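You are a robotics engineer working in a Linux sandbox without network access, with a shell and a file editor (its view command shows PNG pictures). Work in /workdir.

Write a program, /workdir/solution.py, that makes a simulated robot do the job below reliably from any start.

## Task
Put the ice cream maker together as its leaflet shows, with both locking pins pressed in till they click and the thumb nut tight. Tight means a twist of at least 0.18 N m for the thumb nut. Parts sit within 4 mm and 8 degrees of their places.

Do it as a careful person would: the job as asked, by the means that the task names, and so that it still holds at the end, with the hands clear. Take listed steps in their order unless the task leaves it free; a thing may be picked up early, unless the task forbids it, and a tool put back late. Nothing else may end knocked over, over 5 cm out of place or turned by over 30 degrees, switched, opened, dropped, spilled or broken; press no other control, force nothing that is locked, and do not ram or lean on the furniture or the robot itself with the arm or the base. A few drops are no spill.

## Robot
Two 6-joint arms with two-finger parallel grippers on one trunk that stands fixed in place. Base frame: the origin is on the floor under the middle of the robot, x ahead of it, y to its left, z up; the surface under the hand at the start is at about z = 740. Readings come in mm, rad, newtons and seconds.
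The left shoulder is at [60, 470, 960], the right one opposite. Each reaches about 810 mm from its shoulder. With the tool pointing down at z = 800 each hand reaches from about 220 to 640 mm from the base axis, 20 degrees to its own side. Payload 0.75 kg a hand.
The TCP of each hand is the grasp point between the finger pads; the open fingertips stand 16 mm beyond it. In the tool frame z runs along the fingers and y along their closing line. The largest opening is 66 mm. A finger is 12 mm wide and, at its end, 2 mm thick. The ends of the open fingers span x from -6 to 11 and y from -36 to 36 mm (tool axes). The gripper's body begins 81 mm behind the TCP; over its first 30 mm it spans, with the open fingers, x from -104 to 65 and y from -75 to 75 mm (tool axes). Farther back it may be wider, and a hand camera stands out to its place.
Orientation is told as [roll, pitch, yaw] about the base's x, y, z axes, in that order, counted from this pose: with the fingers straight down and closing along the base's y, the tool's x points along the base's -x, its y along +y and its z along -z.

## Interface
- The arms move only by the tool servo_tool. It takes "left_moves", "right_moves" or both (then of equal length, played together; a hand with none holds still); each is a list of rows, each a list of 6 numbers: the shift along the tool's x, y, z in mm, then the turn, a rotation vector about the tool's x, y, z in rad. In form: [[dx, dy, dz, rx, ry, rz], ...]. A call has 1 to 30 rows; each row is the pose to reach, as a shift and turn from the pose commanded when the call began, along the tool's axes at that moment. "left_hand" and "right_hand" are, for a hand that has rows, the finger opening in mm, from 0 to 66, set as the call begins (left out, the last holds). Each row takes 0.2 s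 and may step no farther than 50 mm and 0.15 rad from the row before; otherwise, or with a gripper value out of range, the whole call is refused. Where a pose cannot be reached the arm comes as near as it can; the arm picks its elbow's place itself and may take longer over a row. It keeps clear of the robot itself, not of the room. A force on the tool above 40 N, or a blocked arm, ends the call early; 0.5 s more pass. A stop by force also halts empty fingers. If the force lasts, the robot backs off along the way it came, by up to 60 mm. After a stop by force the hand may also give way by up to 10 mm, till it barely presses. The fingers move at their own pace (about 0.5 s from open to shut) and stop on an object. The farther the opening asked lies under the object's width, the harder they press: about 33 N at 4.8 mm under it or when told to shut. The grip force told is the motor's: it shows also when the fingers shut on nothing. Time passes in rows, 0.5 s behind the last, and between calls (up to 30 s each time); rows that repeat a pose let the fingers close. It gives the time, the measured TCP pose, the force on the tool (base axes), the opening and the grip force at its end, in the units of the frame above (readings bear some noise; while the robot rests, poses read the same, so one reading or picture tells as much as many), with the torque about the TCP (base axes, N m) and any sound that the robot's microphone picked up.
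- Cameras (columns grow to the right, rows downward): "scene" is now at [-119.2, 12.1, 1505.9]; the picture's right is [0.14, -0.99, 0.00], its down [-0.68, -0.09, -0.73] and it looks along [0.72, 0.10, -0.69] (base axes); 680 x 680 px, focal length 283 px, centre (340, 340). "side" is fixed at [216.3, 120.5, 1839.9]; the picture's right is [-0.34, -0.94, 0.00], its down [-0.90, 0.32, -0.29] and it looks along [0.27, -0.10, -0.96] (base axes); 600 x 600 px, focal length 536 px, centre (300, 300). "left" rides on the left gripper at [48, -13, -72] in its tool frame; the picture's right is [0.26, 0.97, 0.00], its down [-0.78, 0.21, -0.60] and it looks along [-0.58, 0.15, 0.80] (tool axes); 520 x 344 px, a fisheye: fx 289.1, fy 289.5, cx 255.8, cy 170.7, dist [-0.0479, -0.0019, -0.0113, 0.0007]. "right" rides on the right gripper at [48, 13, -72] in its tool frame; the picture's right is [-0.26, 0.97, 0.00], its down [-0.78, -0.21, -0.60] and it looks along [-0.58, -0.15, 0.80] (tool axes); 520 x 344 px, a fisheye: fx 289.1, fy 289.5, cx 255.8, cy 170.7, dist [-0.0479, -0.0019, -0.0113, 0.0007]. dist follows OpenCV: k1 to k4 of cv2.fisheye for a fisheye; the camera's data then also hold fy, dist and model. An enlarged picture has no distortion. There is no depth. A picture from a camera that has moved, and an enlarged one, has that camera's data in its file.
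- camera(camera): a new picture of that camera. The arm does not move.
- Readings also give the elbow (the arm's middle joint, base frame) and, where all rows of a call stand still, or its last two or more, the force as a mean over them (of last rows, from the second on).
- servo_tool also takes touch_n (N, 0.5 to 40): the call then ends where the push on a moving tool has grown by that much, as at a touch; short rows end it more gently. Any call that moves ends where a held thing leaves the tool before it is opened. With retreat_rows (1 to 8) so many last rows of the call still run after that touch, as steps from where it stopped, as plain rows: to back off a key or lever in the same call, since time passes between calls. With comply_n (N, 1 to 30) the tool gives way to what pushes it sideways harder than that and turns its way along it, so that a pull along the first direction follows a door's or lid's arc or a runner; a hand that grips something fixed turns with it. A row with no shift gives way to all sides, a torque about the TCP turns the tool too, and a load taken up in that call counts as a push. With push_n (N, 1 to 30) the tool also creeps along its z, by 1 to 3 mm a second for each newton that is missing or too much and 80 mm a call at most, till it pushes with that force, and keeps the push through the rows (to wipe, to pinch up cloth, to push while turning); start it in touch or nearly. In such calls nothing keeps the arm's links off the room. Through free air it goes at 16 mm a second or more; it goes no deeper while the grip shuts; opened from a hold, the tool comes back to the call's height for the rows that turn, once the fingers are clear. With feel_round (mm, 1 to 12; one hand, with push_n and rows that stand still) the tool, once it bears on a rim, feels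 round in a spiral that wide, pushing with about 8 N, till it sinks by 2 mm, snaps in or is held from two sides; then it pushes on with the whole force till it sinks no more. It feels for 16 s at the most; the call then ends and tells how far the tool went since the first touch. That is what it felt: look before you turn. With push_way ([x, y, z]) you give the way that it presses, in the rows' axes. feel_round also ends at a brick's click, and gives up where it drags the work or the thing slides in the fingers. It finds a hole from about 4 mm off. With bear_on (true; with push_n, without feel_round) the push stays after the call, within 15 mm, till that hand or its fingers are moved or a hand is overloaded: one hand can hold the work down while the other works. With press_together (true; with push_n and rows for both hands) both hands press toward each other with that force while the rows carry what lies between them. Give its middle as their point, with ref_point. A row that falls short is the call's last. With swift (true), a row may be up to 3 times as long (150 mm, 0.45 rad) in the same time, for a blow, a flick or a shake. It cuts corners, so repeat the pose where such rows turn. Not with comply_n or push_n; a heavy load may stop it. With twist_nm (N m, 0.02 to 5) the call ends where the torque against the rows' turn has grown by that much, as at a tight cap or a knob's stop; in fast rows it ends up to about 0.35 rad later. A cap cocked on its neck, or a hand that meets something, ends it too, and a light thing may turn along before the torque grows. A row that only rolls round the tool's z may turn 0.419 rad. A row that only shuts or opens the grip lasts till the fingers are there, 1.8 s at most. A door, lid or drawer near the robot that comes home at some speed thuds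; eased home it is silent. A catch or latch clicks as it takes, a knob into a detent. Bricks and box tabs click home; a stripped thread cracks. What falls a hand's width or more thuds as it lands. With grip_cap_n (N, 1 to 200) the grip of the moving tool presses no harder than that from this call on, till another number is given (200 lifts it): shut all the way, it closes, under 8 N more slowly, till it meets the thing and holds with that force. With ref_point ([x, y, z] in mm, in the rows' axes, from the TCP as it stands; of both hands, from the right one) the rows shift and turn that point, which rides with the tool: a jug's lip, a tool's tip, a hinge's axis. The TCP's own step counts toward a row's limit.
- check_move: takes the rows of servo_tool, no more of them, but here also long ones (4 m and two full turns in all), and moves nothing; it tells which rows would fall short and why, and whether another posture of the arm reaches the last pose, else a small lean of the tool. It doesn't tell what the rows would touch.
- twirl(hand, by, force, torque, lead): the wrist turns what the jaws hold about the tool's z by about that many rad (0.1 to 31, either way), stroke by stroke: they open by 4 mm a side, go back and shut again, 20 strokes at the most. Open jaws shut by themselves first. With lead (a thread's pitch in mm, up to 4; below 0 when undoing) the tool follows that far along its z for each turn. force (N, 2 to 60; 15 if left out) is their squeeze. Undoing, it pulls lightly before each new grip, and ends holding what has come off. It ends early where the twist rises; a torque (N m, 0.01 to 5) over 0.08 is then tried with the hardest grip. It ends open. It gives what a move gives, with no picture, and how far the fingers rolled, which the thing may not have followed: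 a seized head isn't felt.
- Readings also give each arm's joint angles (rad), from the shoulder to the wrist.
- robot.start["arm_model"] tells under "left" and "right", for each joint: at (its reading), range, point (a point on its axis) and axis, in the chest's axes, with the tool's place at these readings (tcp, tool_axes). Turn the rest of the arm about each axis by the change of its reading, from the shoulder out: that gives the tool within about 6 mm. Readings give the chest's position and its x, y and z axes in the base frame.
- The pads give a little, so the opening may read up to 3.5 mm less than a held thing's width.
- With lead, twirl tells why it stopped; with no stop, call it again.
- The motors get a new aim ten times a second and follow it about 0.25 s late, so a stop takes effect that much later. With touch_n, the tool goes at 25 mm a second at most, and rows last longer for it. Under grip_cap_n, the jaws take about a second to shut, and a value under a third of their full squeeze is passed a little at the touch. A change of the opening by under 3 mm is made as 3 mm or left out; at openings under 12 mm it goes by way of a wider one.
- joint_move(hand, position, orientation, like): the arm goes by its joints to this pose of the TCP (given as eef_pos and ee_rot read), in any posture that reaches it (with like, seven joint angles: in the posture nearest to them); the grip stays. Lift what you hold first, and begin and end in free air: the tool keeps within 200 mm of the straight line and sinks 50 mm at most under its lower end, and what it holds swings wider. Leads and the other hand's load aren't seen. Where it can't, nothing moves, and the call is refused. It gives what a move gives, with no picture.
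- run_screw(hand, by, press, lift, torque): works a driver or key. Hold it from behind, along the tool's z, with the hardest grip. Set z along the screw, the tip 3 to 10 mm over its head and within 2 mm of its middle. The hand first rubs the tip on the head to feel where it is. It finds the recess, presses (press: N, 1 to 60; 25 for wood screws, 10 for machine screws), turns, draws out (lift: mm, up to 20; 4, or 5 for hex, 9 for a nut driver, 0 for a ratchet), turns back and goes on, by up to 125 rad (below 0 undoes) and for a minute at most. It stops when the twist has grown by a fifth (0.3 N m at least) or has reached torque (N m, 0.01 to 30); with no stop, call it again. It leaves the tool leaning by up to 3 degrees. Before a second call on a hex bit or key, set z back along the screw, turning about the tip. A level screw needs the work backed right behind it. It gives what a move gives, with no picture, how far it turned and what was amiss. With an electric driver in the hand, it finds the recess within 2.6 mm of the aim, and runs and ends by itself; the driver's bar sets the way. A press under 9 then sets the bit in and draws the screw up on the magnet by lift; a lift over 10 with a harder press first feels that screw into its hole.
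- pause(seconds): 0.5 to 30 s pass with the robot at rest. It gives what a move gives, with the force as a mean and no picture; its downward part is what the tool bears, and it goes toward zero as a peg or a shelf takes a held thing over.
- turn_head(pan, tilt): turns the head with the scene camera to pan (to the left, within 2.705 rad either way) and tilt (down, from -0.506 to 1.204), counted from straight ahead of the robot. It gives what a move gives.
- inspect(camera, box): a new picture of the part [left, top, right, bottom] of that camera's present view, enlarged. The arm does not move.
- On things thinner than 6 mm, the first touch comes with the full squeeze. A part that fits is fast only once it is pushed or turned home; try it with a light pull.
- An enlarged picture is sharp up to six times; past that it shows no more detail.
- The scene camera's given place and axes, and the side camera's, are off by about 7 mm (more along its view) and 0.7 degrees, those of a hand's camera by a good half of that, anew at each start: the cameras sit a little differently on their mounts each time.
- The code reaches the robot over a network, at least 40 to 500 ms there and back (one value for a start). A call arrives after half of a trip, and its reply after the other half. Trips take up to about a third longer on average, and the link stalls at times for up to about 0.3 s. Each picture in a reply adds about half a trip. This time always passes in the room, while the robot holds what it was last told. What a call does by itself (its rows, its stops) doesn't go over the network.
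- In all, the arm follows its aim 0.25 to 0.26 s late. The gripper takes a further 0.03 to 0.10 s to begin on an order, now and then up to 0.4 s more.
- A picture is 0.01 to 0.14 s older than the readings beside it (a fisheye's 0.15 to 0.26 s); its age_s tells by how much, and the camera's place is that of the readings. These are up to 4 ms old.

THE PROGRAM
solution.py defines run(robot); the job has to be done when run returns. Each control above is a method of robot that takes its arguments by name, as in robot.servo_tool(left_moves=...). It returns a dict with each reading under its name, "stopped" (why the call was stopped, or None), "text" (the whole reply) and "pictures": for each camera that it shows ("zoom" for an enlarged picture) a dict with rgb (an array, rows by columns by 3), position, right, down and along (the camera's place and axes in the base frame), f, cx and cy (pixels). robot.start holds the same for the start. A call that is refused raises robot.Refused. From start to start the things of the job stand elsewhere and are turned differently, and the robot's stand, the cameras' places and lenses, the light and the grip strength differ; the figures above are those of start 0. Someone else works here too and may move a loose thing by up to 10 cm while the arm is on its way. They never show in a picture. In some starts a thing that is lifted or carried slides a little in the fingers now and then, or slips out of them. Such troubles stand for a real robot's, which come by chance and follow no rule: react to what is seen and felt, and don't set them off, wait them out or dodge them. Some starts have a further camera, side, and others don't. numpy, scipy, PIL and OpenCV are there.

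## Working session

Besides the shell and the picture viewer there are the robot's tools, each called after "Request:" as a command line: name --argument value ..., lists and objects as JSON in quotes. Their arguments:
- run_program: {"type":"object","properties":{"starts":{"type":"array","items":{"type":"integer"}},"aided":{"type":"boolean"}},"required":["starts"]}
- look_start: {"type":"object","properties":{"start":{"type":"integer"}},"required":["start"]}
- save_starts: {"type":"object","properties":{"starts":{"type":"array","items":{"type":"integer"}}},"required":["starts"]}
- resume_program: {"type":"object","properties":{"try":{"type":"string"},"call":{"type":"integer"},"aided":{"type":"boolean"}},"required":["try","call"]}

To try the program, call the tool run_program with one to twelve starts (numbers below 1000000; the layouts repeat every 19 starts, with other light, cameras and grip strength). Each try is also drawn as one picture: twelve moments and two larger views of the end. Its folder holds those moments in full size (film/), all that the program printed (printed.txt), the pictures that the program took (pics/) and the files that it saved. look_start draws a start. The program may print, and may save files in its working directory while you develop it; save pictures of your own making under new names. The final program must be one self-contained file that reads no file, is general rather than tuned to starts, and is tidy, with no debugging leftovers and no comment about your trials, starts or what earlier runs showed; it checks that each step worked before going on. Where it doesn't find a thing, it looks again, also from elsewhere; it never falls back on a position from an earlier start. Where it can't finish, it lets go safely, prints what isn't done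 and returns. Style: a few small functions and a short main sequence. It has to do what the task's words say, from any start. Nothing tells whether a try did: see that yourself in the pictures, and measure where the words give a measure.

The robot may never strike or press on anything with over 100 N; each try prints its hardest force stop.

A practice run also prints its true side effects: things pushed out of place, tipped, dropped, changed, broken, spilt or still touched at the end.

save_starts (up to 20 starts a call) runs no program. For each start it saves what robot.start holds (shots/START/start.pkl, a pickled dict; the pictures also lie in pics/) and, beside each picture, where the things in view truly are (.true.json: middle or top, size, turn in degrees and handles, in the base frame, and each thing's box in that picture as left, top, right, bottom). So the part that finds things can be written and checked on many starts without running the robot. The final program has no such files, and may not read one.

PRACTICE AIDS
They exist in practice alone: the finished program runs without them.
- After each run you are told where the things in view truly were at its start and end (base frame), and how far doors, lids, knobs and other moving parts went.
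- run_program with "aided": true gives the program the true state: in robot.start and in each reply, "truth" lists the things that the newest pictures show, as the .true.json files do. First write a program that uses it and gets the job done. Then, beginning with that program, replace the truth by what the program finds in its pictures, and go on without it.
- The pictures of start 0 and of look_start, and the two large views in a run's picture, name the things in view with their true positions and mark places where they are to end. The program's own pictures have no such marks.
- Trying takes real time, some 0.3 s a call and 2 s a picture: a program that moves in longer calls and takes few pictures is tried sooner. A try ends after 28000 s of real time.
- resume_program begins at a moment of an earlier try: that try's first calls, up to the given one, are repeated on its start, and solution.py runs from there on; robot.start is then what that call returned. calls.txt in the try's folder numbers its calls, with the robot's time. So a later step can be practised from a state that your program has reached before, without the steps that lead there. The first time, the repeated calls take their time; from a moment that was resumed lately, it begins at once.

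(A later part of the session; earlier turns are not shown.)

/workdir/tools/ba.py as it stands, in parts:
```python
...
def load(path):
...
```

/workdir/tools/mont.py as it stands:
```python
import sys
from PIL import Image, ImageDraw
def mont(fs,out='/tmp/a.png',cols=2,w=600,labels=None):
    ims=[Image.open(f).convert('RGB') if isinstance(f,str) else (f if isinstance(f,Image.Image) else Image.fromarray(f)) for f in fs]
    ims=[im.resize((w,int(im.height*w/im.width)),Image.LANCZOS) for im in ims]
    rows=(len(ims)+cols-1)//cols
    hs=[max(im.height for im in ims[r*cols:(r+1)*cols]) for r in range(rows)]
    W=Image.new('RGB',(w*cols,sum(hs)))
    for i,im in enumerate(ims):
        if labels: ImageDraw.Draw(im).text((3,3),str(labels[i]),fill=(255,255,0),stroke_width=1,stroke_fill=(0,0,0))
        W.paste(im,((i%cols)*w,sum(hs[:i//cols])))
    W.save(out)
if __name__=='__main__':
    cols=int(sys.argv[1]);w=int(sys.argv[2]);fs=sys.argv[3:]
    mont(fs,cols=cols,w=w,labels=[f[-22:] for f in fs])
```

```bash
cd /workdir && cat src/h_job.py
```

```text
# ---------------------------------------------------------------- fetching

STOCK = {PACK_TRAY: [BAR, PACK, PACK, PACK, PACK, NUT, PIN, PIN], CAN_TRAY: [CAN, LID, CRANK, DASHER]}
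AWKWARD = 7


def region(y_from, y_to):
    return [[x, y, z] for x, z in ((210, TABLE), (680, TABLE), (680, TABLE + 150)) for y in (y_from, y_to)]


def search(bench, shape, places):
    """Looks for a thing round each of these places in turn, from several sides."""
    for place in places:
        arm = bench.nearest_arm(shift(*place))
        bench.make_way(None)
        views = [bench.look(bench.scene, around(place, 190))]
        for heading in (-1.2, 0.8, -0.2):
            views.append(bench.survey(arm, place, heading * arm.side, 330))
            part = len(views) > 2 and bench.find(shape, views)
            if part:
                return part
    raise Trouble(f"no {NAMES[shape]} is to be seen")


def likely_places(bench, shape):
    """Where a part was seen last, its tray, and all round that."""
    tray, = bench.loose(*[tray for tray in STOCK if shape in STOCK[tray]])
    places = [tray.pose[:3, 3] + [x, y, 0] for x, y in ((0, 0), (-150, 0), (120, 0), (0, 170), (0, -170))]
    return [bench.last_seen[shape]] + places if shape in bench.last_seen else places


def spare_places(bench, arm, part):
    """Poses with room round them in which to put a part down on a tray; a pin's head points to the shoulder."""
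    tray = min(bench.loose(*STOCK), key=lambda tray: apart(tray.pose, arm.shoulder))
    spots = tray.pose @ np.array([shift(x, y, TRAY_FLOOR) for x in range(-90, 91, 15) for y in range(-90, 91, 15)])
    rooms = bench.clearance(spots, np.vstack([ring(radius, 12, 20) for radius in (12, 26, 40)]), 0, part)
    spot = spots[np.argmin(tightness(rooms / 2) + abs(apart(spots, arm.shoulder) - 400) / 300)]
    poses = turn(Z, circle(8))
    if part.shape is PIN:
        headings = np.arctan2(*(arm.shoulder - spot)[[Y, X], 3]) + np.array([[-0.9], [0], [0.9]])
        poses = (turn(Z, headings) @ turn(Y, np.pi / 2) @ ROUND[::2]).reshape(-1, 4, 4)
    poses = poses @ shift(*-part.shape.middle)
    return shift(*spot[:3, 3] - [0, 0, at(poses[0], part.shape.skin)[:, Z].min()]) @ poses


def put_aside(bench, arm, goal):
    job = Insertion(bench, arm, arm.load, bench.tub, goal)
    bench.travel(arm, job.hand_at(45))
    arm.go(job.hand_at(20))
    job.sink(-4, 4)
    let_go(arm, None)
    bench.lay(job.part, goal)


def lift(bench, arm):
    """Raises what the hand holds clear of what stands round it."""
    lowest = at(arm.load.pose, arm.load.shape.skin)[:, Z].min()
    over_tub = apart(arm.load.pose, bench.tub.pose) < 115
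    arm.go(shift(z=max(10, TABLE + (205 if over_tub else 55) - lowest)) @ arm.hand.pose, learn=0.8)


def bed_of(bench, pin):
    """If a pin lies in a rack, its pose there with its point down in the far corner; else None."""
    beds = bench.loose(PACK_TRAY)[0].pose @ RACKS[:, None] @ ENDS @ shift(23.3, 0, 3.9) @ turn(Y, -77 * DEG)
    for bed in beds.reshape(-1, 4, 4):
        if norm(at(bed - pin.pose, [0, 0, 34])) < 15 and bed[:3, Z] @ pin.pose[:3, Z] > 0.7:
            return bed


def fish_out(bench, arm, pin):
    """Takes a pin from a rack by the faces of its head, after a fingertip has raked it off the rack's end."""
    tray, bed = bench.loose(PACK_TRAY)[0], bed_of(bench, pin)
    bench.forget(pin)
    pin.put(bed, None, np.zeros(6))
    plan = cheapest([Plan(bench, arm, pin, spare_places(bench, arm, pin), 40, RACK_PICKS)])
    bench.make_way(arm)
    bench.travel(arm, shift(z=50) @ plan.hand_at(0), plan.grasp.opening)
    pin.put(arm.hand.pose @ inv(plan.grasp.pose), arm.hand, np.zeros(6))
    job = Insertion(bench, arm, pin, tray, bed)
    for rake in (6, 0):
        arm.go(job.hand_at(20), learn=rake / 15)
        if bench.watch([arm.camera], [tray], around(at(tray.pose @ job.seat, PIN.middle), 45))[0] < GOOD_FIT:
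            raise Trouble("the tray is not where it was")
        job.aim(10, 0.7)
        job.sink(-4, 4)
        arm.go(shift(*-rake * bed[:3, Z]) @ job.hand_at(job.miss()[1] - 2), 3, learn=0)
    clasp(plan)
    bench.parts.append(pin)
    return plan


def fetch(bench, shape, goals, rise):
    """Takes up a part of this shape, first laying it better if need be. Gives the arm and the goal that suits the hold."""
    for attempt in range(6):
        parts = bench.loose(shape) or [search(bench, shape, likely_places(bench, shape))]
        direct = min((Plan(bench, bench.nearest_arm(part.pose), part, goals, rise) for part in parts), key=lambda plan: plan.cost)
        plan, arm, part = direct, direct.arm, direct.part
        if shape is PIN and bed_of(bench, part) is not None:
            plan = fish_out(bench, arm, part)
        else:
            if direct.cost > AWKWARD:
                aside = Plan(bench, arm, part, spare_places(bench, arm, part), 40, GRASPS[shape] + PIN_PICKS * (shape is PIN))
                plan = aside if aside.cost + 1 + attempt < direct.cost else direct
            if not stand_off(bench, cheapest([plan])) and attempt < 2:
                continue
            take(bench, plan)
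        lift(bench, arm)
        if plan is direct:
            return arm, plan.goal
        put_aside(bench, arm, plan.goal)
    raise Trouble(f"the {NAMES[shape]} could not be taken")


# ---------------------------------------------------------------- the job

CAN_FLOOR = FLOOR + 4
NUT_SEAT = 161
NUT_LEAD = 1
SWING = 2.6
SNUG, TIGHT, FIRM = 0.1, 0.22, 0.28
MOST_TROUBLES = 20


def look_over(bench, tray, shapes):
    """Finds parts of these shapes afresh, looking on and round a tray from several sides."""
    arm, middle = bench.nearest_arm(tray.pose), tray.pose[:3, 3]
    bench.parts = [part for part in bench.parts if part not in bench.loose(*shapes)]
    bench.make_way(arm)
    views = [bench.survey(arm, middle + [ahead, 0, 20], heading * arm.side, 370)
             for heading, ahead in ((-1.4, -60), (1.0, 0), (0.4, 150), (-0.4, 100))]
    bench.park(arm)
    views.append(bench.look(bench.scene, region(middle[Y] - 200, middle[Y] + 200)))
    bench.track(views[-1], tray)
    for shape in shapes:
        bench.find(shape, views)
    bench.square_up(tray, views)


def take_stock(bench):
    """Finds the tub, the trays and the parts, and on the way learns the errors of arms and cameras."""
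    bench.parts.clear()
    for arm in bench.arms:
        arm.reset()
    view = bench.look(bench.scene, region(-180, 200))
    tub = bench.find(TUB, [view]) or search(bench, TUB, [np.array([450, y, TABLE]) for y in (60, -60, 250, -250)])
    for arm, (shape, contents) in zip(bench.arms, STOCK.items()):
        beside = tub.pose[Y, 3] + arm.side * np.array([90, 280, 480])
        view = bench.look(bench.scene, region(*beside[::2]))
        over_tub = bench.survey(arm, at(tub.pose, [0, 0, 70]), -0.8 * arm.side, 300)
        for finger in arm.fingers:
            bench.track(over_tub, finger)
        tray = bench.find(shape, [view]) or search(bench, shape, [np.array([450, y, TABLE]) for y in beside[1:]])
        look_over(bench, tray, contents)


def draw_near(bench):
    """Slides the tub by a bracket to where both hands reach over it, keeping clear of the other things."""
    tub = bench.tub
    ends = np.array([shift(x, y) for x in range(300, 400, 15) for y in range(-90, 91, 15)])
    ends = np.r_[[tub.pose], ends @ shift(*-tub.pose[:2, 3]) @ tub.pose]
    skin = TUB.skin[(TUB.skin[:, Z] > 5) & (norm(TUB.skin[:, :2], axis=1) > 85)]
    costs = np.max([apart(ends, arm.shoulder) for arm in bench.arms], 0) / 20
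    if costs[0] < costs.min() + 1.5:
        return
    costs[1:] += [1 + tightness(bench.clearance(line(tub.pose, end, 15)[1:] @ shift(z=5), skin, 0, tub).min(initial=25) / 3)
                  for end in ends[1:]]
    if costs.argmin():
        plan = cheapest(Plan(bench, arm, tub, ends[[costs.argmin()]], 0) for arm in bench.arms)
        stand_off(bench, plan)
        take(bench, plan)
        plan.arm.go(plan.goal @ inv(tub.local), 8, learn=0)
        let_go(plan.arm, None)
        bench.lay(tub, tub.pose)
        if bench.watch([plan.arm.camera, bench.scene], [tub], at(tub.pose, TUB.skin))[0] < GOOD_FIT:
            raise Trouble("the tub has not come along")


def start_insertion(bench, shape, base, seats, height):
    arm, goal = fetch(bench, shape, base.pose @ seats.reshape(-1, 4, 4), height)
    job = Insertion(bench, arm, arm.load, base, goal)
    job.hover(height)
    return job


def vacant(bench, shape, seats):
    """Those seats on the tub that no part of this shape has taken."""
    return np.array([seat for seat in seats if all(apart(part.local, seat) > 40 for part in bench.fitted(shape))])


def fit_can(bench):
    job = start_insertion(bench, CAN, bench.tub, shift(z=FLOOR) @ ROUND, 135)
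    job.enter(71, 2.5)
    job.enter(29.5, 1)
    job.settle()


def fit_pack(bench):
    job = start_insertion(bench, PACK, bench.tub, shift(z=FLOOR) @ vacant(bench, PACK, POCKETS)[:, None] @ ENDS, 135)
    job.enter(71, 1.2, 8)
    job.settle()


def fit_dasher(bench):
    job = start_insertion(bench, DASHER, bench.tub, shift(z=CAN_FLOOR) @ ENDS, 135)
    job.enter(111, 0.8)
    job.enter(26.5, 1)
    job.settle()


def over_shaft(bench, shape, seats, plays):
    """Threads a part over the dasher's shaft; from then on it aims for its seat on the tub."""
    tub, dasher = bench.tub, bench.fitted(DASHER)[0]
    arm, goal = fetch(bench, shape, tub.pose @ seats, 210 - seats[0, Z, 3])
    seat = inv(tub.pose) @ goal
    level = seat[Z, 3] - CAN_FLOOR
    job = Insertion(bench, arm, arm.load, dasher, shift(*at(dasher.pose, [0, 0, level]) - goal[:3, 3]) @ goal)
    job.hover(190 - level)
    for gate, play in zip((171, 159.4, 149.4), plays):
        job.enter(gate - level, play)
    return Insertion(bench, arm, arm.load, tub, tub.pose @ seat)


def fit_lid(bench):
    job = over_shaft(bench, LID, shift(z=FLOOR + 109) @ ROUND, (2, 1, 0.8))
    job.enter(5.5, 0.7, 3.5)
    job.settle()


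def fit_bar(bench):
    job = over_shaft(bench, BAR, shift(z=SEAT) @ ENDS, (2, 0.8, 0.6))
    job.enter(7.7, 0.8)
    job.settle()


def press_home(bench, pin):
    """Presses a pin in with the edge of the shut fingertips, till it clicks or is seen to be down."""
    seat = shift(np.sign(pin.local[X, 3]) * HOLE_X, 0, SEAT - 15) @ turn(Z, heading_of(pin.local))
    plan = cheapest(Plan(bench, arm, pin, bench.tub.pose @ seat[None], 0, PRESSES) for arm in bench.arms)
    arm, top = plan.arm, np.array([0, 0, PIN.high[Z]])
    job = Insertion(bench, arm, pin, bench.tub, plan.goal)
    bench.make_way(arm)
    for _ in range(3):
        bench.travel(arm, shift(z=35) @ bench.tub.pose @ seat @ plan.grasp.pose, 0)
        job.look()
        if job.miss()[1] < 2:
            return
        home = bench.tub.pose @ seat
        for height, learn in ((8, 0.4), (8, 0.4), (3, 0), (3, 0), (-1, 0)):
            arm.go(shift(*at(pin.pose, top) - at(home, top - [0, 0, height])) @ home @ plan.grasp.pose, 6, learn=learn)
        arm.press(home @ plan.grasp.pose, at(inv(plan.grasp.pose), top))
        arm.go(shift(z=25) @ home @ plan.grasp.pose, learn=0)
        if arm.clicked:
            return pin.put(home, bench.tub, spread(0.5, 1))
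    raise Trouble("a locking pin does not click")


def fit_pin(bench):
    if not bench.fitted(PIN):
        look_over(bench, *bench.loose(PACK_TRAY), [NUT, PIN, PIN])
    if len(bench.fitted(PIN)) == len(bench.locked):
        holes = vacant(bench, PIN, ENDS @ shift(HOLE_X, 0, SEAT - 15))
        job = start_insertion(bench, PIN, bench.tub, holes[:, None] @ ROUND, 50)
        for arm in bench.arms:
            arm.clicked = False
        job.enter(26.7, 0.8)
        job.enter(15, 0.6, 4.3)
        job.settle(proud=9)
    pin, = [pin for pin in bench.fitted(PIN) if pin not in bench.locked]
    if not any(arm.clicked for arm in bench.arms):
        press_home(bench, pin)
    bench.locked.append(pin)


def fit_crank(bench):
    """Sets the crank on the shaft's square, along the bar and with its handle towards the right arm."""
    dasher = bench.fitted(DASHER)[0]
    seats = [seat for seat in shift(z=149.4) @ SQUARE if abs((dasher.local @ seat)[X, X]) > 0.7]
    job = start_insertion(bench, CRANK, dasher, min(seats, key=lambda seat: (dasher.pose @ seat)[:2, X] @ [0.64, 0.77]), 45)
    job.enter(21.6, 1.2)
    job.enter(10, 0.5)
    job.settle()


def hold_crank(bench, arm):
    """Sets the fingers loosely round the crank's handle, so that it cannot turn."""
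    crank, = bench.fitted(CRANK)
    fork = cheapest([Plan(bench, arm, crank, crank.pose[None], 0, FORKS)])
    stand_off(bench, fork)
    close_in(bench, fork)
    arm.grip(fork.grasp.width + 2)


def over_nut(job, height=0):
    """The hand's pose at the start of a stroke, with the fingertips well clear of the crank."""
    joints = np.r_[job.arm.joints_for(job.base.pose @ job.seat @ shift(z=21.5 + height) @ DOWN)[:5], -SWING]
    return job.arm.chain(joints + job.arm.error(joints))[-1] @ job.arm.hand.local


def stroke(arm, free, friction):
    """Turns the nut at once by the angle that surely runs free, then step by step. Gives the highest twist."""
    arm.grip(0)
    if abs(arm.opening - 26) > 3:
        raise Trouble("the thumb nut is not between the fingers")
    twists = [arm.roll(min(free - SWING, SWING)) - friction if free > 0.5 else 0]
    while arm.command[5] < SWING - 0.2 and max(twists) < FIRM and sum(twist > SNUG for twist in twists) < 8:
        twists.append(arm.roll(arm.command[5] + (0.4 if twists[-1] < SNUG else 0.07)) - friction)
    arm.grip(35)
    return max(twists)


def tighten(bench, nut):
    """Screws the nut down till two strokes have met the twist that is asked for."""
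    arm, holder = bench.arms
    hold_crank(bench, holder)
    job = Insertion(bench, arm, nut, nut.parent, nut.parent.pose @ shift(z=NUT_SEAT))
    bench.travel(arm, over_nut(job, 50), 35)
    job.look()
    friction = np.mean([arm.roll(angle - SWING) for angle in (0.4, 0.8, 1.2, 1.6)])
    free, twists = (job.miss()[1] - 2.5) * 2 * np.pi / NUT_LEAD, []
    arm.roll(-SWING)
    for height in (25, 12, 5):
        arm.go(over_nut(job, height), 8, learn=0.7)
    while len(twists) < 14 and sum(twist > TIGHT for twist in twists) < 2:
        arm.roll(-SWING)
        arm.home_in(over_nut(job))
        twists.append(stroke(arm, free - 2 * SWING * len(twists), friction))
    arm.go(arm.hand.pose @ shift(z=-STAND_OFF))
    withdraw(holder)
    nut.put(job.base.pose @ job.seat, job.base, spread([0.5, 0.5, 2], 1))
    job.look()
    if max(twists) < TIGHT or job.miss()[1] > 2:
        raise Trouble("the thumb nut is not tight")
    bench.locked.append(nut)


def fit_nut(bench):
    if not bench.fitted(NUT):
        job = start_insertion(bench, NUT, bench.fitted(DASHER)[0], shift(z=NUT_SEAT) @ ROUND, 60)
        job.enter(10, 0.5, 3.5)
        job.settle(proud=5)
    tighten(bench, bench.fitted(NUT)[0])


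def free_hand(bench, arm):
    """Puts down what the hand still holds, and takes it out of the way."""
    if arm.load and arm.load is not bench.tub and arm.grip(0) and arm.opening > 1:
        lift(bench, arm)
        places = spare_places(bench, arm, arm.load)
        hold = Grasp(inv(arm.load.local), arm.opening, 5, 0)
        put_aside(bench, arm, Plan(bench, arm, arm.load, places, 40, [hold]).goal)
    elif arm.load:
        part = arm.load
        let_go(arm, None)
        bench.lay(part, part.pose) if part is bench.tub else bench.forget(part)
    elif not arm.parked():
        withdraw(arm)
    bench.park(arm)
    arm.reset()


def recover(bench):
    """Frees both hands, and finds the tub and the trays anew if they were moved."""
    for arm in bench.arms:
        for _ in range(3):
            with contextlib.suppress(Trouble):
                free_hand(bench, arm)
                break
    for thing in bench.loose(*ON_TABLE):
        bench.relocate(thing)


LEAFLET = [(CAN, 1, fit_can), (PACK, 4, fit_pack), (DASHER, 1, fit_dasher), (LID, 1, fit_lid), (BAR, 1, fit_bar),
           (PIN, 2, fit_pin), (CRANK, 1, fit_crank), (NUT, 1, fit_nut)]


def undone(bench):
    """The leaflet's steps that are still to do, by the name of their part."""
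    def done(shape):
        return sum(part in bench.locked or shape not in (PIN, NUT) for part in bench.fitted(shape))
    return {NAMES[shape]: step for shape, count, step in LEAFLET if done(shape) < count}


def assemble(bench):
    if len(bench.loose(*ON_TABLE)) < len(ON_TABLE):
        take_stock(bench)
    while undone(bench):
        draw_near(bench)
        step, *_ = undone(bench).values()
        step(bench)
    bench.make_way(None)


def run(robot):
    bench = Bench(robot)
    for _ in range(MOST_TROUBLES):
        try:
            return assemble(bench)
        except Trouble as trouble:
            print("Trying again:", trouble)
            recover(bench)
    if undone(bench):
        print("Not fitted:", ", ".join(undone(bench)))
```

```bash
cd /workdir && cat tools/dev.py e1.py e2.py; ls runs | tail -30; ls runs/031_start141 | head -40
```

```text
# ---- development hooks
import pickle as _pk, time as _time, io as _io, os as _os, traceback as _tb
np.set_printoptions(precision=2,suppress=True,linewidth=200)
_T0=_time.time();_LOG=open('log.txt','w');_N={'call':0,'pic':0,'clock':0};_REC=[];_TRU={};_TN={TUB:'ice cream tub',CAN:'cream can',PACK:'ice pack',DASHER:'dasher',LID:'cream can lid',BAR:'cross bar',PIN:'locking pin',CRANK:'hand crank',NUT:'thumb nut',PACK_TRAY:'ice pack tray',CAN_TRAY:'cream can tray'};_TR=[]
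def note(*a,show=False):
    s=' '.join('%.2f'%x if isinstance(x,(float,np.floating)) else str(x) for x in a)
    _LOG.write('[%d %.0f %.0f] %s\n'%(_N['call'],_N['clock'],_time.time()-_T0,s));_LOG.flush()
    if show: print(s)
def d6(T): return log(T)*[1,1,1,57.3,57.3,57.3]
class Spy:
    def __init__(s,r): s.r=r;s.start=r.start;s.Refused=r.Refused;s.truth=r.start.get('truth')
    def __getattr__(s,k):
        def f(**kw):
            r=getattr(s.r,k)(**kw);_N['call']+=1;_N['clock']=r.get('clock',_N['clock'])
            if 'truth' in r: s.truth=r['truth'];_TRU.update({n:[(t.get('centre'),t.get('yaw'),t.get('tilt')) for t in r['truth'] if t['name']==n] for n in {t['name'] for t in r['truth']}})
            if k=='inspect': _N['pic']+=1
            q=dict(r);q['pictures']={n:{**p,'rgb':cv2.imencode('.png',p['rgb'])[1]} for n,p in r.get('pictures',{}).items()};_REC.append((k,kw,q))
            if r.get('stopped') or k not in('servo_tool','inspect','joint_move') or any(w in r['text'] for w in('heard',)):
                note('TEXT',k,[l for l in r['text'].split('\n') if not l.startswith(('left_','right_','chest','head','clock','truth'))][:6])
            return r
        return f
_track=Bench.track
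def _t(self,view,body,*a):
    p0=inv(view.pose)@body.pose;q=_track(self,view,body,*a)
    if q is not None:
        p=inv(view.pose)@body.pose;c=shift(*body.shape.middle)
        note('  pic',view.n,view.camera.name,'f%d'%view.focus,body.name,float(q),d6(inv(p0@c)@p@c).round(1))
        B=[(x.shape,inv(view.pose)@x.pose) for x in self.parts if x is not body]+[b for b in view.blockers if b[0] is not body.shape]
        E=view.visible_edges(body.shape,p,B,400);_TR.append((view.n,view.camera.name,_SN[body.shape],q,p,[(_SN[a],c) for a,c in B]))
        for u in view.pixels(outline(E,p)[0])[0] if len(E) else []: cv2.circle(view.im,tuple(int(x) for x in u*8),7,(0,255,0) if q>GOOD_FIT else (255,0,255),-1,cv2.LINE_AA,3)
    cv2.imwrite('v%03d.jpg'%view.n,view.im[...,::-1],[1,90]);return q
Bench.track=_t
_look=Bench.look
def _l(self,*a,**k):
    v=_look(self,*a,**k);v.n=_N['pic'];v.im=v.rgb.copy();return v
Bench.look=_l
_move=Arm.move
def _m(self,path,*a,**k):
    r=_move(self,path,*a,**k);T=self.chain(path[-1])[-1];H=self.chain(self.joints)[-1]
    note('  move',self.name,len(path),self.hand.pose[:3,3].round(),'err',(H-T)[:3,3].round(1),'w',self.opening);return r
Arm.move=_m
_grip=Arm.grip
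def _g(self,o):
    r=_grip(self,o);note('grip',self.name,o,self.opening,r[self.name+'_grip_force'],r[self.name+'_ft_force']);return r
Arm.grip=_g
_detect=detect
def detect(views,shape,*a):
    t=_time.time();p,s=_detect(views,shape,*a);note('detect',NAMES[shape],len(views),float(s),at(p,shape.middle).round(),'tilt',round(np.degrees(np.arccos(min(1,p[2,2])))),'%.1fs'%(_time.time()-t));return p,s
_plan=Plan.__init__
def _pl(s,bench,arm,part,goals,rise,*a):
    t=_time.time();_plan(s,bench,arm,part,goals,rise,*a);g=s.grasp
    note('plan',arm.name,part.name,part.pose[:3,3].round(),'cost',float(s.cost),'w',g.width,g.opening,'pitch',round(np.degrees(np.arccos(-g.pose[2,2]))),'q',arm.solve(part.pose@g.pose).round(1),arm.solve(s.goal@g.pose).round(1),'%.1fs'%(_time.time()-t))
Plan.__init__=_pl
_roll=Arm.roll
def _r(s,a):
    r=_roll(s,a);note('  roll',float(a),float(r),s.joints[5],s.opening,s.hand.pose[:3,3].round(1));return r
Arm.roll=_r
def _wrap(cls,name,post):
    f=getattr(cls,name)
    def g(self,*a,**k):
        try: r=f(self,*a,**k)
        except Trouble as t: note('TROUBLE in',name,t);raise
        post(self,r,a);return r
    setattr(cls,name,g)
def _true(p):
    c=_TRU.get(_TN[p.shape]);m=at(p.pose,p.shape.middle)
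    if not c: return ''
    x=min(c,key=lambda x:norm(m-x[0]));return 'TRUE %s est-true %s'%(x,(m-x[0]).round(1))
_sight=sight
def sight(b,plan,r):
    _sight(b,plan,r);note('SIGHT',plan.part.name,'tilt',round(np.degrees(np.arccos(min(1,plan.part.pose[2,2])))),_true(plan.part))
_fish=fish_out
def fish_out(*a): note('FISH OUT',show=True);return _fish(*a)
def _off(s): return d6(inv(s.base.pose@s.seat)@s.part.pose).round(1)
_wrap(Insertion,'look',lambda s,r,a:note('LOOK',s.part.name,_off(s),'base',d6(inv(s.bench.parts[0].pose)@s.base.pose if s.base.parent else s.base.pose).round(1),'hand',d6(inv(DOWN)@s.part.local).round(1) if s.arm.load else '',_true(s.part)))
_wrap(Insertion,'aim',lambda s,r,a:note('AIM',s.part.name,a,_off(s)))
_wrap(Insertion,'sink',lambda s,r,a:note('SINK',s.part.name,a,r,_off(s)))
_wrap(Insertion,'settle',lambda s,r,a:note('SEATED',s.part.name,_off(s)))
_TI=Trouble.__init__
def _ti(s,*a): note('Trouble:',*a);_TI(s,*a)
Trouble.__init__=_ti
_SH={k:v for k,v in list(globals().items()) if isinstance(v,Shape)};_SH.update(F0=FINGERS[0],F1=FINGERS[1])
_SN={v:k for k,v in _SH.items()}
class _P(_pk.Pickler):
    def persistent_id(s,o):
        if isinstance(o,Spy): return 'robot'
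        if isinstance(o,Shape): return [k for k,v in _SH.items() if v is o][0]
        if isinstance(o,type) and globals().get(o.__name__) is o: return 'class '+o.__name__
def checkpoint(name,state):
    with open('ck_%s.pkl'%name,'wb') as f: _P(f,2).dump(state)
    note('CHECKPOINT',name,'call',_N['call']+_N.get('base',0))
def restore(path,robot):
    class U(_pk.Unpickler):
        def persistent_load(s,k): return robot if k=='robot' else globals()[k[6:]] if k.startswith('class ') else _SH[k]
    robot.start=_pk.load(open(_os.path.dirname(path)+'/rec.pkl','rb'))[0]
    tag='CHECKPOINT '+_os.path.basename(path)[3:-4]+' ';_N['base']=int([l for l in open(_os.path.dirname(path)+'/log.txt') if tag in l][0].split()[-1])
    return U(open(path,'rb')).load()
def txt(r): return [l[:400] for l in r['text'].split('\n') if not l.startswith(('left','right_','right j','chest','head','truth','clock'))]
def tru(robot,name): return [(t['centre'],t['yaw'],t['tilt']) for t in robot.truth or [] if t['name']==name]
def one(b,shape): return [p for p in b.parts if p.shape is shape][0]
def guarded(main):
    def run(robot):
        robot=Spy(robot);t=_time.time()
        try: main(robot)
        except Exception: note(_tb.format_exc()[-500:],show=True)
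        note('calls',_N['call'],'pics',_N['pic'],'clock',_N['clock'],'real %.0f'%(_time.time()-t),show=True)
        _pk.dump((robot.start,_REC),open('rec.pkl','wb'));_pk.dump(_TR,open('tracks.pkl','wb'))
    return run
_undone=undone;_draw=draw_near;_recover=recover;_put=put_aside
def draw_near(b):
    n=sum(p.parent is not None for p in b.parts)+len(b.locked);checkpoint('%d_%d'%(n,_N['call']+_N.get('base',0)),b);_draw(b)
def recover(b):
    print('  at call',_N['call']+_N.get('base',0));checkpoint('trouble_%d'%(_N['call']+_N.get('base',0)),b);_recover(b)
def put_aside(b,arm,g): note('PUT ASIDE',arm.load.name,show=True);_put(b,arm,g)
def go_on(bench,most=6):
    for _ in range(most):
        try: return assemble(bench)
        except Trouble as trouble:
            print("Trying again:", trouble);recover(bench)
    print("Not fitted:", ", ".join(undone(bench)))
def resume(name,robot):
    b=restore('/workdir/runs/'+name,robot)
    for k,v in dict(locked=[],missed=[],last_seen={}).items(): b.__dict__.setdefault(k,v)
    for a in b.arms: a.__dict__.setdefault('clicked',False)
    return b
@guarded
def run(robot):
    go_on(Bench(robot))
@guarded
def run(robot):
    b=resume('014_start41/ck_bar.pkl',robot);go_on(b,3)
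028_start115
028_start116
028_start117
028_start118
028_start119
028_start120
028_start121
028_start122
028_start123
028_start124
028_start125
029_start126
029_start127
029_start128
029_start129
029_start130
029_start131
029_start132
031_start133
031_start134
031_start136
031_start137
031_start141
031_start144
031_start146
031_start147
031_start148
031_start149
031_start150
031_start151
calls.txt
ck_0_31.pkl
ck_10_1078.pkl
ck_10_440.pkl
ck_10_572.pkl
ck_10_707.pkl
ck_10_851.pkl
ck_12_1267.pkl
ck_13_1347.pkl
ck_1_78.pkl
ck_2_108.pkl
ck_3_136.pkl
ck_4_165.pkl
ck_5_194.pkl
ck_6_233.pkl
ck_7_278.pkl
ck_8_325.pkl
ck_8_346.pkl
ck_trouble_1062.pkl
ck_trouble_338.pkl
ck_trouble_556.pkl
ck_trouble_691.pkl
ck_trouble_836.pkl
film
film.png
log.txt
pics
printed.txt
rec.pkl
solution.py
tracks.pkl
v001.jpg
v002.jpg
v003.jpg
v004.jpg
v005.jpg
v006.jpg
v007.jpg
v008.jpg
v009.jpg
```

```bash
cd /workdir && awk -F'[][ ]' '$2>=440 && $2<=560' runs/031_start141/log.txt | grep -v "pic " | cut -c1-260 | head -150
```

```text
[440 883 1828]   move left 3 [334.  87. 955.] err [-1.5 -0.1 -3.2] w 0.00
[440 883 1828] CHECKPOINT 10_440 call 440
[440 883 1831] plan left locking pin [601. 220. 744.] cost 5.11 w 20.40 30.40 pitch 70 q [-0.5  1.1  0.8  0.2  1.2 -2.3] [-1.5  1.1  0.8  1.2  1.4  1.4] 2.5s
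[441 891 1839]   move left 19 [587. 184. 807.] err [-1.5  0.  -4. ] w 30.00
[442 891 1841] SIGHT locking pin tilt 76 TRUE ([604.0, 202.0, 748.0], 135.0, 77) est-true [-3.2 -1.5  0.4]
[443 894 1844]   move left 3 [594. 188. 783.] err [-0.1 -0.2 -1.2] w 30.00
[444 894 1845] SIGHT locking pin tilt 75 TRUE ([604.0, 202.0, 748.0], 135.0, 77) est-true [-3.4 -1.6 -0. ]
[445 896 1849]   move left 4 [599. 189. 762.] err [ 0.2 -1.8 -0.3] w 30.00
[446 898 1851]   move left 1 [599. 191. 761.] err [ 0.1 -0.  -1. ] w 30.00
[447 899 1853] grip left 0 19.50 33.60 [18.0, -13.2, 1.7]
[448 902 1858]   move left 5 [596. 192. 809.] err [-2.8  1.2 -8.8] w 19.50
[450 916 1885]   move left 53 [ 296. -114.  958.] err [ 1.7 -3.   1.5] w 19.50
[452 916 1889] LOOK locking pin [ 3.3 -2.2 49.1  0.  -1.  -0.2] base [318.1 -12.1 739.9   0.1   0.1  82.3] hand [ 27.    0.2 -22.5 -90.8 -18.3 132.5] TRUE ([309.0, -112.0, 944.0], 177.0, 2) est-true [-1.8 -2.3 -0.6]
[453 920 1897]   move left 3 [ 293. -109.  933.] err [-1.2  1.6 -6.2] w 19.50
[455 920 1901] LOOK locking pin [-3.3  0.5 25.3  0.4  0.5 -0.4] base [317.6 -11.4 739.9   0.1   0.1  82.4] hand [ 27.1   0.2 -22.6 -90.8 -18.4 132.5] TRUE ([304.0, -108.0, 920.0], 177.0, 3) est-true [-1.7 -1.  -0.4]
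[456 923 1910]   move left 1 [ 294. -109.  939.] err [0.2 1.2 1.9] w 19.50
[457 925 1914]   move left 1 [ 294. -109.  939.] err [0.4 1.4 1.9] w 19.50
[458 926 1918]   move left 1 [ 294. -110.  939.] err [0.2 0.2 1.9] w 19.50
[458 926 1918] AIM locking pin (30.7, 0.8) [-0.1 -0.1 32.6 -0.5  0.1  0.3]
[459 928 1923]   move left 1 [ 294. -111.  938.] err [ 0.3 -0.4  1.2] w 19.50
[460 929 1929]   move left 1 [ 294. -111.  934.] err [ 0.4 -1.   0.8] w 19.50
[461 930 1934]   move left 1 [ 293. -111.  933.] err [-0.3 -0.3  2.6] w 19.50
[462 932 1940]   move left 1 [ 294. -111.  933.] err [-0.1 -0.3  5.7] w 19.50
[462 932 1940] SINK locking pin (22.7,) False [ 0.8 -0.4 26.6 -0.2 -1.1 -0. ]
[463 933 1946]   move left 1 [ 293. -110.  934.] err [-0.4  0.5 -5.7] w 19.50
[465 933 1950] LOOK locking pin [-2.3 -0.5 25.6  0.   0.1 -0.1] base [317.6 -11.3 739.9   0.1   0.1  82.5] hand [ 27.1   0.3 -22.5 -90.9 -18.5 132.5] TRUE ([305.0, -109.0, 921.0], 177.0, 3) est-true [-2.  -1.  -1.1]
[466 937 1962]   move left 1 [ 295. -111.  941.] err [ 1.  -0.5  3.8] w 19.50
[467 938 1967]   move left 1 [ 293. -110.  937.] err [-0.3  0.4 -0.8] w 19.50
[467 938 1967] AIM locking pin (30.7, 0.8) [-0.5  0.3 30.   0.1  0.1  0. ]
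[468 940 1973]   move left 1 [ 293. -111.  935.] err [-0.4 -0.3  1.5] w 19.50
[469 941 1979]   move left 1 [ 294. -111.  935.] err [-0.2 -0.3  3.8] w 19.50
[470 942 1984]   move left 1 [ 294. -111.  933.] err [-0.3 -0.2  5.4] w 19.50
[470 942 1984] SINK locking pin (22.7,) False [ 0.3 -0.4 26.5 -0.1 -0.7 -0.3]
[471 944 1990]   move left 1 [ 293. -109.  938.] err [-0.3  1.4 -1.4] w 19.50
[473 944 1995] LOOK locking pin [-2.   0.3 29.6 -0.1 -0.1  0. ] base [318.  -11.2 739.9   0.1   0.1  82.4] hand [ 27.1   0.3 -22.6 -90.9 -18.6 132.6] TRUE ([305.0, -108.0, 925.0], 177.0, 3) est-true [-1.3 -1.2 -1. ]
[474 947 2003]   move left 1 [ 294. -111.  943.] err [-0.1 -0.8  5.6] w 19.50
[475 948 2008]   move left 1 [ 294. -111.  935.] err [-0.  -0.9 -2.1] w 19.50
[476 950 2012]   move left 1 [ 294. -109.  933.] err [-0.2  0.9 -4.6] w 19.50
[477 951 2018]   move left 1 [ 294. -110.  936.] err [-0.3  0.1 -1.6] w 19.50
[477 951 2018] AIM locking pin (30.7, 0.8) [ 0.2  0.1 29.1 -0.1  0.   0.1]
[478 953 2023]   move left 1 [ 294. -111.  935.] err [-0.2 -0.7  2.3] w 19.50
[479 954 2027]   move left 1 [ 294. -111.  934.] err [-0.2 -0.6  4.5] w 19.50
[480 956 2032]   move left 1 [ 294. -111.  933.] err [-0.6 -0.5  6.3] w 19.50
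[480 956 2032] SINK locking pin (22.7,) False [ 0.7 -0.6 26.5 -0.1 -0.8 -0.3]
[481 957 2037]   move left 1 [ 293. -109.  936.] err [-1.3  1.3 -3.5] w 19.50
[483 957 2042] LOOK locking pin [-2.8  0.7 27.6  0.3  0.4  0. ] base [317.8 -11.3 740.    0.1   0.1  82.5] hand [ 27.1   0.3 -22.5 -91.  -18.6 132.5] TRUE ([305.0, -108.0, 923.0], 177.0, 4) est-true [-1.8 -0.8 -1. ]
[484 960 2051]   move left 1 [ 293. -110.  940.] err [ 0.  -0.   2.9] w 19.50
[485 962 2056]   move left 1 [ 293. -112.  946.] err [-0.  -2.1  8.4] w 19.50
[486 964 2063]   move left 2 [ 293. -111.  938.] err [-0.1 -0.6  0.9] w 19.50
[487 965 2067]   move left 1 [ 293. -110.  937.] err [-0.2  0.1 -0.7] w 19.50
[487 965 2067] AIM locking pin (30.7, 0.8) [-0.8  0.3 30.1 -0.  -0.1 -0.1]
[488 967 2070]   move left 1 [ 293. -110.  937.] err [-0.1 -0.1  3.5] w 19.50
[489 968 2073]   move left 1 [ 294. -110.  937.] err [ 0.2 -0.2  5.9] w 19.50
[489 968 2073] SINK locking pin (22.7,) False [-0.2 -0.3 29.9 -0.7 -0.3  0.2]
[490 970 2076]   move left 1 [ 293. -109.  941.] err [0.1 0.4 2. ] w 19.50
[492 970 2081] LOOK locking pin [-1.7 -0.2 33.3 -0.6 -0.5  0.4] base [317.7 -11.4 740.    0.1   0.1  82.5] hand [ 27.1   0.3 -22.5 -90.9 -18.7 132.6] TRUE ([305.0, -109.0, 928.0], 177.0, 3) est-true [-1.5 -0.7 -0.4]
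[493 973 2089]   move left 1 [ 294. -112.  940.] err [ 0.5 -0.3  2.3] w 19.50
[493 973 2089] AIM locking pin (30.7, 0.8) [ 0.9 -1.2 33.  -0.3 -0.  -0.1]
[494 974 2093]   move left 1 [ 294. -113.  942.] err [ 0.6 -1.2  5.7] w 19.50
[494 974 2093] SINK locking pin (22.7,) False [ 1.6 -2.  35.7 -0.3 -0.2 -0. ]
[495 976 2097]   move left 1 [ 294. -110.  937.] err [-0.1  0.7 -2.9] w 19.50
[497 976 2101] LOOK locking pin [-1.4 -1.1 28.1 -0.   0.1  0.1] base [317.9 -11.1 740.    0.1   0.1  82.5] hand [ 27.1   0.4 -22.5 -91.  -18.8 132.6] TRUE ([305.0, -109.0, 923.0], 177.0, 3) est-true [-1.1 -1.7 -0.5]
[498 979 2109]   move left 1 [ 295. -109.  937.] err [-0.1  0.2 -0.4] w 19.50
[498 979 2109] AIM locking pin (30.7, 0.8) [-0.1  1.1 30.4  0.3  0.2 -0.4]
[499 980 2114]   move left 1 [ 295. -110.  940.] err [ 0.1 -0.9  5.5] w 19.50
[500 982 2120]   move left 1 [ 295. -110.  937.] err [-0.  -0.1  5.4] w 19.50
[501 983 2125]   move left 1 [ 295. -111.  933.] err [ 0.1 -1.3  5.3] w 19.50
[502 984 2131]   move left 1 [ 295. -111.  933.] err [-0.1 -1.3  8.4] w 19.50
[502 984 2131] SINK locking pin (22.7,) False [ 1.2 -0.7 26.8 -0.5 -0.7  0.1]
[503 986 2136]   move left 1 [ 295. -110.  936.] err [-0.1 -0.4 -3.3] w 19.50
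[505 986 2140] LOOK locking pin [-1.2  0.3 27.9  0.3  0.4 -0.1] base [317.9 -11.2 740.    0.1   0.2  82.5] hand [ 27.1   0.3 -22.5 -91.1 -18.8 132.5] TRUE ([306.0, -108.0, 923.0], 177.0, 4) est-true [-1.4 -1.8 -0.7]
[506 989 2150]   move left 1 [ 294. -110.  940.] err [0.6 0.1 2.4] w 19.50
[506 989 2150] AIM locking pin (30.7, 0.8) [-0.4 -0.2 33.2  0.1 -0.1 -0.1]
[507 990 2156]   move left 1 [ 293. -111.  941.] err [-0.4 -0.7  4. ] w 19.50
[508 992 2160]   move left 1 [ 293. -112.  938.] err [-0.4 -1.1  4.3] w 19.50
[509 993 2165]   move left 1 [ 293. -111.  934.] err [-0.  -0.1  3.1] w 19.50
[510 994 2172]   move left 1 [ 292. -110.  933.] err [-0.8 -0.   5.4] w 19.50
[510 994 2172] SINK locking pin (22.7,) False [-1.1 -0.9 26.8  0.  -0.9 -0.1]
[511 996 2178]   move left 1 [ 292. -109.  938.] err [-1.4  1.  -1.3] w 19.50
[513 996 2183] LOOK locking pin [-4.1 -0.5 29.8  0.2  0.1  0.1] base [317.6 -11.2 740.    0.1   0.2  82.5] hand [ 27.1   0.3 -22.5 -91.  -18.8 132.5] TRUE ([303.0, -108.0, 925.0], 177.0, 3) est-true [-1.7 -1.3 -0.8]
[514 999 2192]   move left 1 [ 294. -111.  944.] err [-0.6  0.1  6.7] w 19.50
[515 1000 2199]   move left 1 [ 294. -111.  940.] err [-0.9 -0.1  2.9] w 19.50
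[516 1002 2206]   move left 1 [ 295. -110.  936.] err [-0.1  0.6 -1.9] w 19.50
[516 1002 2206] AIM locking pin (30.7, 0.8) [ 0.8  0.4 28.9  0.3  0.   0.1]
[517 1003 2212]   move left 1 [ 295. -112.  934.] err [-0.1 -0.6  1.8] w 19.50
[518 1005 2216]   move left 1 [ 295. -113.  935.] err [-0.  -1.8  5.5] w 19.50
[519 1006 2222]   move left 1 [ 294. -113.  933.] err [-0.6 -1.5  6.7] w 19.50
[519 1006 2222] SINK locking pin (22.7,) False [ 1.8 -2.  26.7 -0.1 -0.8 -0.3]
[520 1008 2227]   move left 1 [ 296. -112.  939.] err [ 1.1 -0.5 -0.5] w 19.50
[522 1008 2231] LOOK locking pin [ 0.9 -0.9 30.6  0.1  0.3  0. ] base [318.  -11.2 740.    0.1   0.2  82.5] hand [ 27.2   0.4 -22.5 -91.2 -18.9 132.5] TRUE ([308.0, -111.0, 926.0], 177.0, 3) est-true [-1.9 -0.6 -1.1]
[523 1011 2239]   move left 1 [ 294. -111.  937.] err [ 0.3 -1.6 -0. ] w 19.50
[524 1012 2243]   move left 1 [ 294. -110.  937.] err [ 0.2 -1.1 -0.8] w 19.50
[525 1014 2247]   move left 1 [ 294. -109.  937.] err [ 0.2 -0.3 -0.2] w 19.50
[525 1014 2247] AIM locking pin (30.7, 0.8) [-0.5  0.9 30.5  0.2  0.1 -0. ]
[526 1015 2251]   move left 1 [ 294. -109.  937.] err [ 0.2 -0.3  2.8] w 19.50
[527 1016 2256]   move left 1 [ 295. -110.  933.] err [ 0.7 -1.   2. ] w 19.50
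[528 1018 2261]   move left 1 [ 294. -109.  933.] err [-0.3 -0.4  4.9] w 19.50
[529 1019 2265]   move left 1 [ 294. -109.  933.] err [-0.3 -0.2  7.8] w 19.50
[529 1019 2265] SINK locking pin (22.7,) False [-0.1  0.6 26.6 -0.3 -1.3 -0.2]
[530 1021 2270]   move left 1 [ 295. -107.  940.] err [0.9 1.8 0.5] w 19.50
[532 1021 2274] LOOK locking pin [-1.9  1.9 31.8 -0.  -0.1  0.1] base [317.9 -11.1 740.    0.1   0.2  82.3] hand [ 27.2   0.3 -22.4 -91.2 -18.8 132.4] TRUE ([306.0, -106.0, 926.0], 177.0, 3) est-true [-1.8 -1.7  0.2]
[533 1024 2283]   move left 1 [ 294. -110.  940.] err [0.9 1.2 2.8] w 19.50
[534 1025 2287]   move left 1 [ 293. -112.  938.] err [-0.2 -0.4  0.2] w 19.50
[534 1025 2287] AIM locking pin (30.7, 0.8) [-0.2 -1.9 30.9 -0.   0.   0. ]
[535 1027 2291]   move left 1 [ 292. -112.  934.] err [-0.8 -0.6 -0.6] w 19.50
[536 1028 2296]   move left 1 [ 292. -112.  935.] err [-0.9 -0.6  3.2] w 19.50
[537 1030 2301]   move left 1 [ 292. -112.  933.] err [-0.7 -0.9  4.7] w 19.50
[538 1031 2306]   move left 1 [ 294. -113.  933.] err [ 0.5 -1.7  7.9] w 19.50
[538 1031 2306] SINK locking pin (22.7,) False [ 1.4 -3.  26.9 -0.  -0.6 -0.1]
[539 1032 2312]   move left 1 [ 293. -112.  937.] err [-0.4 -0.4 -2.8] w 19.50
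[541 1032 2316] LOOK locking pin [-2.  -2.2 28.4  0.2  0.2 -0.4] base [318.  -11.6 740.    0.1   0.2  82.4] hand [ 27.2   0.4 -22.5 -91.3 -19.  132.4] TRUE ([305.0, -111.0, 923.0], 177.0, 4) est-true [-2.1 -1.1 -0.2]
[542 1035 2324]   move left 1 [ 296. -110.  937.] err [ 1.1  0.2 -0.5] w 19.50
[543 1037 2329]   move left 1 [ 295. -110.  938.] err [-0.4 -0.2  0.7] w 19.50
[543 1037 2329] AIM locking pin (30.7, 0.8) [ 0.9  0.4 31.4 -0.2 -0.   0. ]
[544 1038 2333]   move left 1 [ 295. -111.  934.] err [-0.2 -0.4 -1.6] w 19.50
[545 1040 2339]   move left 1 [ 295. -111.  934.] err [-0.3 -0.3  1.5] w 19.50
[546 1041 2344]   move left 1 [ 295. -111.  934.] err [-0.3 -0.5  4.3] w 19.50
[547 1042 2348]   move left 1 [ 294. -111.  933.] err [-1.3 -0.6  7. ] w 19.50
[547 1042 2348] SINK locking pin (22.7,) False [ 1.  -0.  26.7  0.2 -1.3 -0.1]
[548 1044 2353]   move left 1 [ 295. -112.  941.] err [ 0.1 -1.5  1.6] w 19.50
[550 1044 2356] LOOK locking pin [-0.1 -0.8 32.7 -0.   0.2  0.3] base [318.1 -11.9 740.    0.1   0.2  82.1] hand [ 27.2   0.4 -22.4 -91.3 -19.  132.4] TRUE ([307.0, -111.0, 929.0], 177.0, 3) est-true [-2.1 -0.7 -1.9]
[551 1047 2363]   move left 1 [ 292. -111.  935.] err [ 0.2 -1.2 -2.9] w 19.50
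[552 1048 2367]   move left 1 [ 292. -109.  936.] err [-0.3  1.4 -2. ] w 19.50
[553 1050 2371]   move left 1 [ 292. -109.  936.] err [-0.2  0.7 -2. ] w 19.50
[554 1051 2375]   move left 1 [ 292. -110.  936.] err [-0.1  0.7 -1.5] w 19.50
[554 1051 2375] AIM locking pin (30.7, 0.8) [-1.9  0.7 29.3  0.1  0.1 -0.1]
[555 1052 2379]   move left 1 [ 292. -109.  937.] err [-0.3  1.3  3.7] w 19.50
[556 1054 2384]   move left 1 [ 292. -111.  936.] err [-0.2 -0.7  5.6] w 19.50
[556 1054 2384] SINK locking pin (22.7,) False [-1.4 -1.1 28.9 -0.5 -0.2  0.1]
[556 1054 2384] Trouble: the locking pin does not go in
[556 1054 2384] CHECKPOINT trouble_556 call 556
[557 1055 2387] grip left 0 19.50 33.30 [0.8, -4.9, 0.2]
[558 1057 2391]   move left 4 [ 292. -112.  980.] err [-0.  -0.6  1.7] w 19.50
[558 1057 2391] plan left locking pin [ 303. -112.  947.] cost 3.25 w 19.50 29.50 pitch 69 q [-1.5  1.   0.7  1.2  1.5  1.5] [-0.6  0.4  2.2 -0.8  0.4  1.8] 0.1s
[558 1057 2391] PUT ASIDE locking pin
[560 1067 2406]   move left 30 [341. 205. 815.] err [-0.9  3.1  2.1] w 19.50
```

```bash
cd /workdir && grep -h "SEATED cross\|LOOK cross" runs/031_start141/log.txt | tail -3 | cut -c1-260; awk -F'[][ ]' '$2>=450 && $2<=474' runs/031_start141/log.txt | grep "pic " | cut -c1-200; cat runs/031_start141/printed.txt | head -60; for s in runs/031*; do echo $s; grep -h "SEATED cross" $s/log.txt | cut -c1-200; done
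```

```text
[294 580 1125] LOOK cross bar [-2.1  2.1 46.   0.1 -1.9  1.5] base [-0.5 -3.1 17.7 -0.8  0.8 -0.8] hand [ -4.8  -0.3 -18.2  -5.8   2.5 179.8] TRUE ([320.0, -10.0, 943.0], 82.0, 2) est-true [-3.  -1.  -0.2]
[325 626 1211] LOOK cross bar [-1.3  0.   0.1 -0.8 -0.  -0.4] base [317.8 -11.3 739.8   0.1   0.1  82.3] hand  TRUE ([322.0, -12.0, 896.0], 82.0, 0) est-true [-4.2 -0.5  1.2]
[325 626 1211] SEATED cross bar [-1.3  0.   0.1 -0.8 -0.  -0.4]
[452 916 1888]   pic 120 left f486 tub 0.68 [-0.6  1.1  1.5  0.1 -0.  -0.1]
[452 916 1889]   pic 120 left f486 locking pin 0.72 [ 0.8  0.3  0.7  0.3 -1.1  0. ]
[452 916 1889]   pic 121 scene f2119 tub 0.55 [-0.5 -0.9  0.  -0.   0.  -0.1]
[455 920 1901]   pic 122 left f489 tub 0.66 [-0.2  0.8  0.1  0.1  0.   0.1]
[455 920 1901]   pic 122 left f489 locking pin 0.75 [ 0.1  0.  -0.1 -0.1  0.   0. ]
[455 920 1901]   pic 123 scene f2119 tub 0.57 [ 0.8  0.  -0.   0.   0.   0. ]
[465 933 1949]   pic 124 left f489 tub 0.64 [-0.2  0.4  0.4  0.2 -0.  -0. ]
[465 933 1950]   pic 124 left f489 locking pin 0.72 [-0.  -0.   0.  -0.1  0.1 -0. ]
[465 933 1950]   pic 125 scene f2101 tub 0.60 [ 0.3 -0.1 -0.  -0.  -0.   0.1]
[473 944 1994]   pic 126 left f489 tub 0.63 [ 0.1 -0.1  0.3  0.1 -0.  -0.2]
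[473 944 1994]   pic 126 left f489 locking pin 0.74 [ 0.1  0.  -0.  -0.1 -0.1  0. ]
[473 944 1994]   pic 127 scene f2119 tub 0.58 [ 0.1 -0.2  0.  -0.  -0.   0. ]
Trying again: the locking pin is not where it was
  at call 338
Trying again: the locking pin does not go in
  at call 556
PUT ASIDE locking pin
Trying again: the locking pin does not go in
  at call 691
PUT ASIDE locking pin
Trying again: the locking pin does not go in
  at call 836
PUT ASIDE locking pin
Trying again: the locking pin does not go in
  at call 1062
PUT ASIDE locking pin
calls 1570 pics 329 clock 2695.90 real 7061
runs/031_start133
[321 741 1330] SEATED cross bar [ 0.7 -0.9 -0.7  0.3  0.1 -0. ]
runs/031_start134
[317 723 1354] SEATED cross bar [-0.6  0.6 -1.2 -0.4 -0.  -0.1]
runs/031_start136
[322 628 1154] SEATED cross bar [-0.4  0.4 -0.9  0.4  0.2  0.1]
runs/031_start137
[309 602 1094] SEATED cross bar [-0.4  0.9 -0.5 -0.7 -0.2 -0. ]
runs/031_start141
[325 626 1211] SEATED cross bar [-1.3  0.   0.1 -0.8 -0.  -0.4]
runs/031_start144
[303 599 1142] SEATED cross bar [ 2.1  0.9 -0.8  0.7 -0.  -0.1]
runs/031_start146
[342 774 1383] SEATED cross bar [ 1.7 -1.2 -1.3 -0.2  0.3  0.2]
runs/031_start147
[320 695 1260] SEATED cross bar [-0.9  0.1 -0.3 -0.3 -0.1  0.1]
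runs/031_start148
[315 656 1186] SEATED cross bar [ 3.4  0.4 -0.5 -0.3  0.  -0. ]
runs/031_start149
[309 605 1206] SEATED cross bar [ 2.3 -0.8 -1.4  0.5  0.   0.1]
runs/031_start150
[358 688 1346] SEATED cross bar [ 0.7 -0.3 -1.3  0.6  0.1 -0.1]
runs/031_start151
[318 661 1184] SEATED cross bar [-0.9  0.2 -1.1 -0.2  0.  -0.3]
```

```bash
cd /workdir && python3 - <<'E'
import pickle,cv2,numpy as np
st,rec=pickle.load(open('runs/031_start141/rec.pkl','rb'))
for i in (451,464,472):
    k,kw,r=rec[i]
    print(i,k,[ (t['name'],t['centre'],t['yaw'],t['tilt']) for t in r.get('truth',[]) if t['name'] in('cross bar','ice cream tub','locking pin','dasher')])
print(rec[451][2]['truth'][0])
E
```

```text
451 inspect [('ice cream tub', [322.0, -10.0, 818.0], -98.0, 0), ('dasher', [322.0, -10.0, 843.0], 83.0, 0), ('cross bar', [322.0, -10.0, 896.0], 82.0, 0), ('locking pin', [309.0, -112.0, 944.0], 177.0, 2), ('locking pin', [335.0, 89.0, 894.0], -72.0, 2)]
464 inspect [('ice cream tub', [322.0, -10.0, 818.0], -98.0, 0), ('dasher', [322.0, -10.0, 843.0], 83.0, 0), ('cross bar', [322.0, -10.0, 896.0], 82.0, 0), ('locking pin', [305.0, -109.0, 921.0], 177.0, 3), ('locking pin', [335.0, 89.0, 894.0], -72.0, 2)]
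472 inspect [('ice cream tub', [322.0, -10.0, 818.0], -98.0, 0), ('dasher', [322.0, -10.0, 843.0], 83.0, 0), ('cross bar', [322.0, -10.0, 896.0], 82.0, 0), ('locking pin', [305.0, -108.0, 925.0], 177.0, 3), ('locking pin', [335.0, 89.0, 894.0], -72.0, 2)]
{'name': 'ice cream tub', 'centre': [322.0, -10.0, 818.0], 'size': [226.0, 180.0, 156.0], 'yaw': -98.0, 'tilt': 0, 'foot_top_z': [740.0, 896.0]}
```

```bash
cd /workdir/runs/031_start141 && python3 ../../tools/mont.py 2 800 v120.jpg v121.jpg v124.jpg v125.jpg
```

```text
(no output)
```

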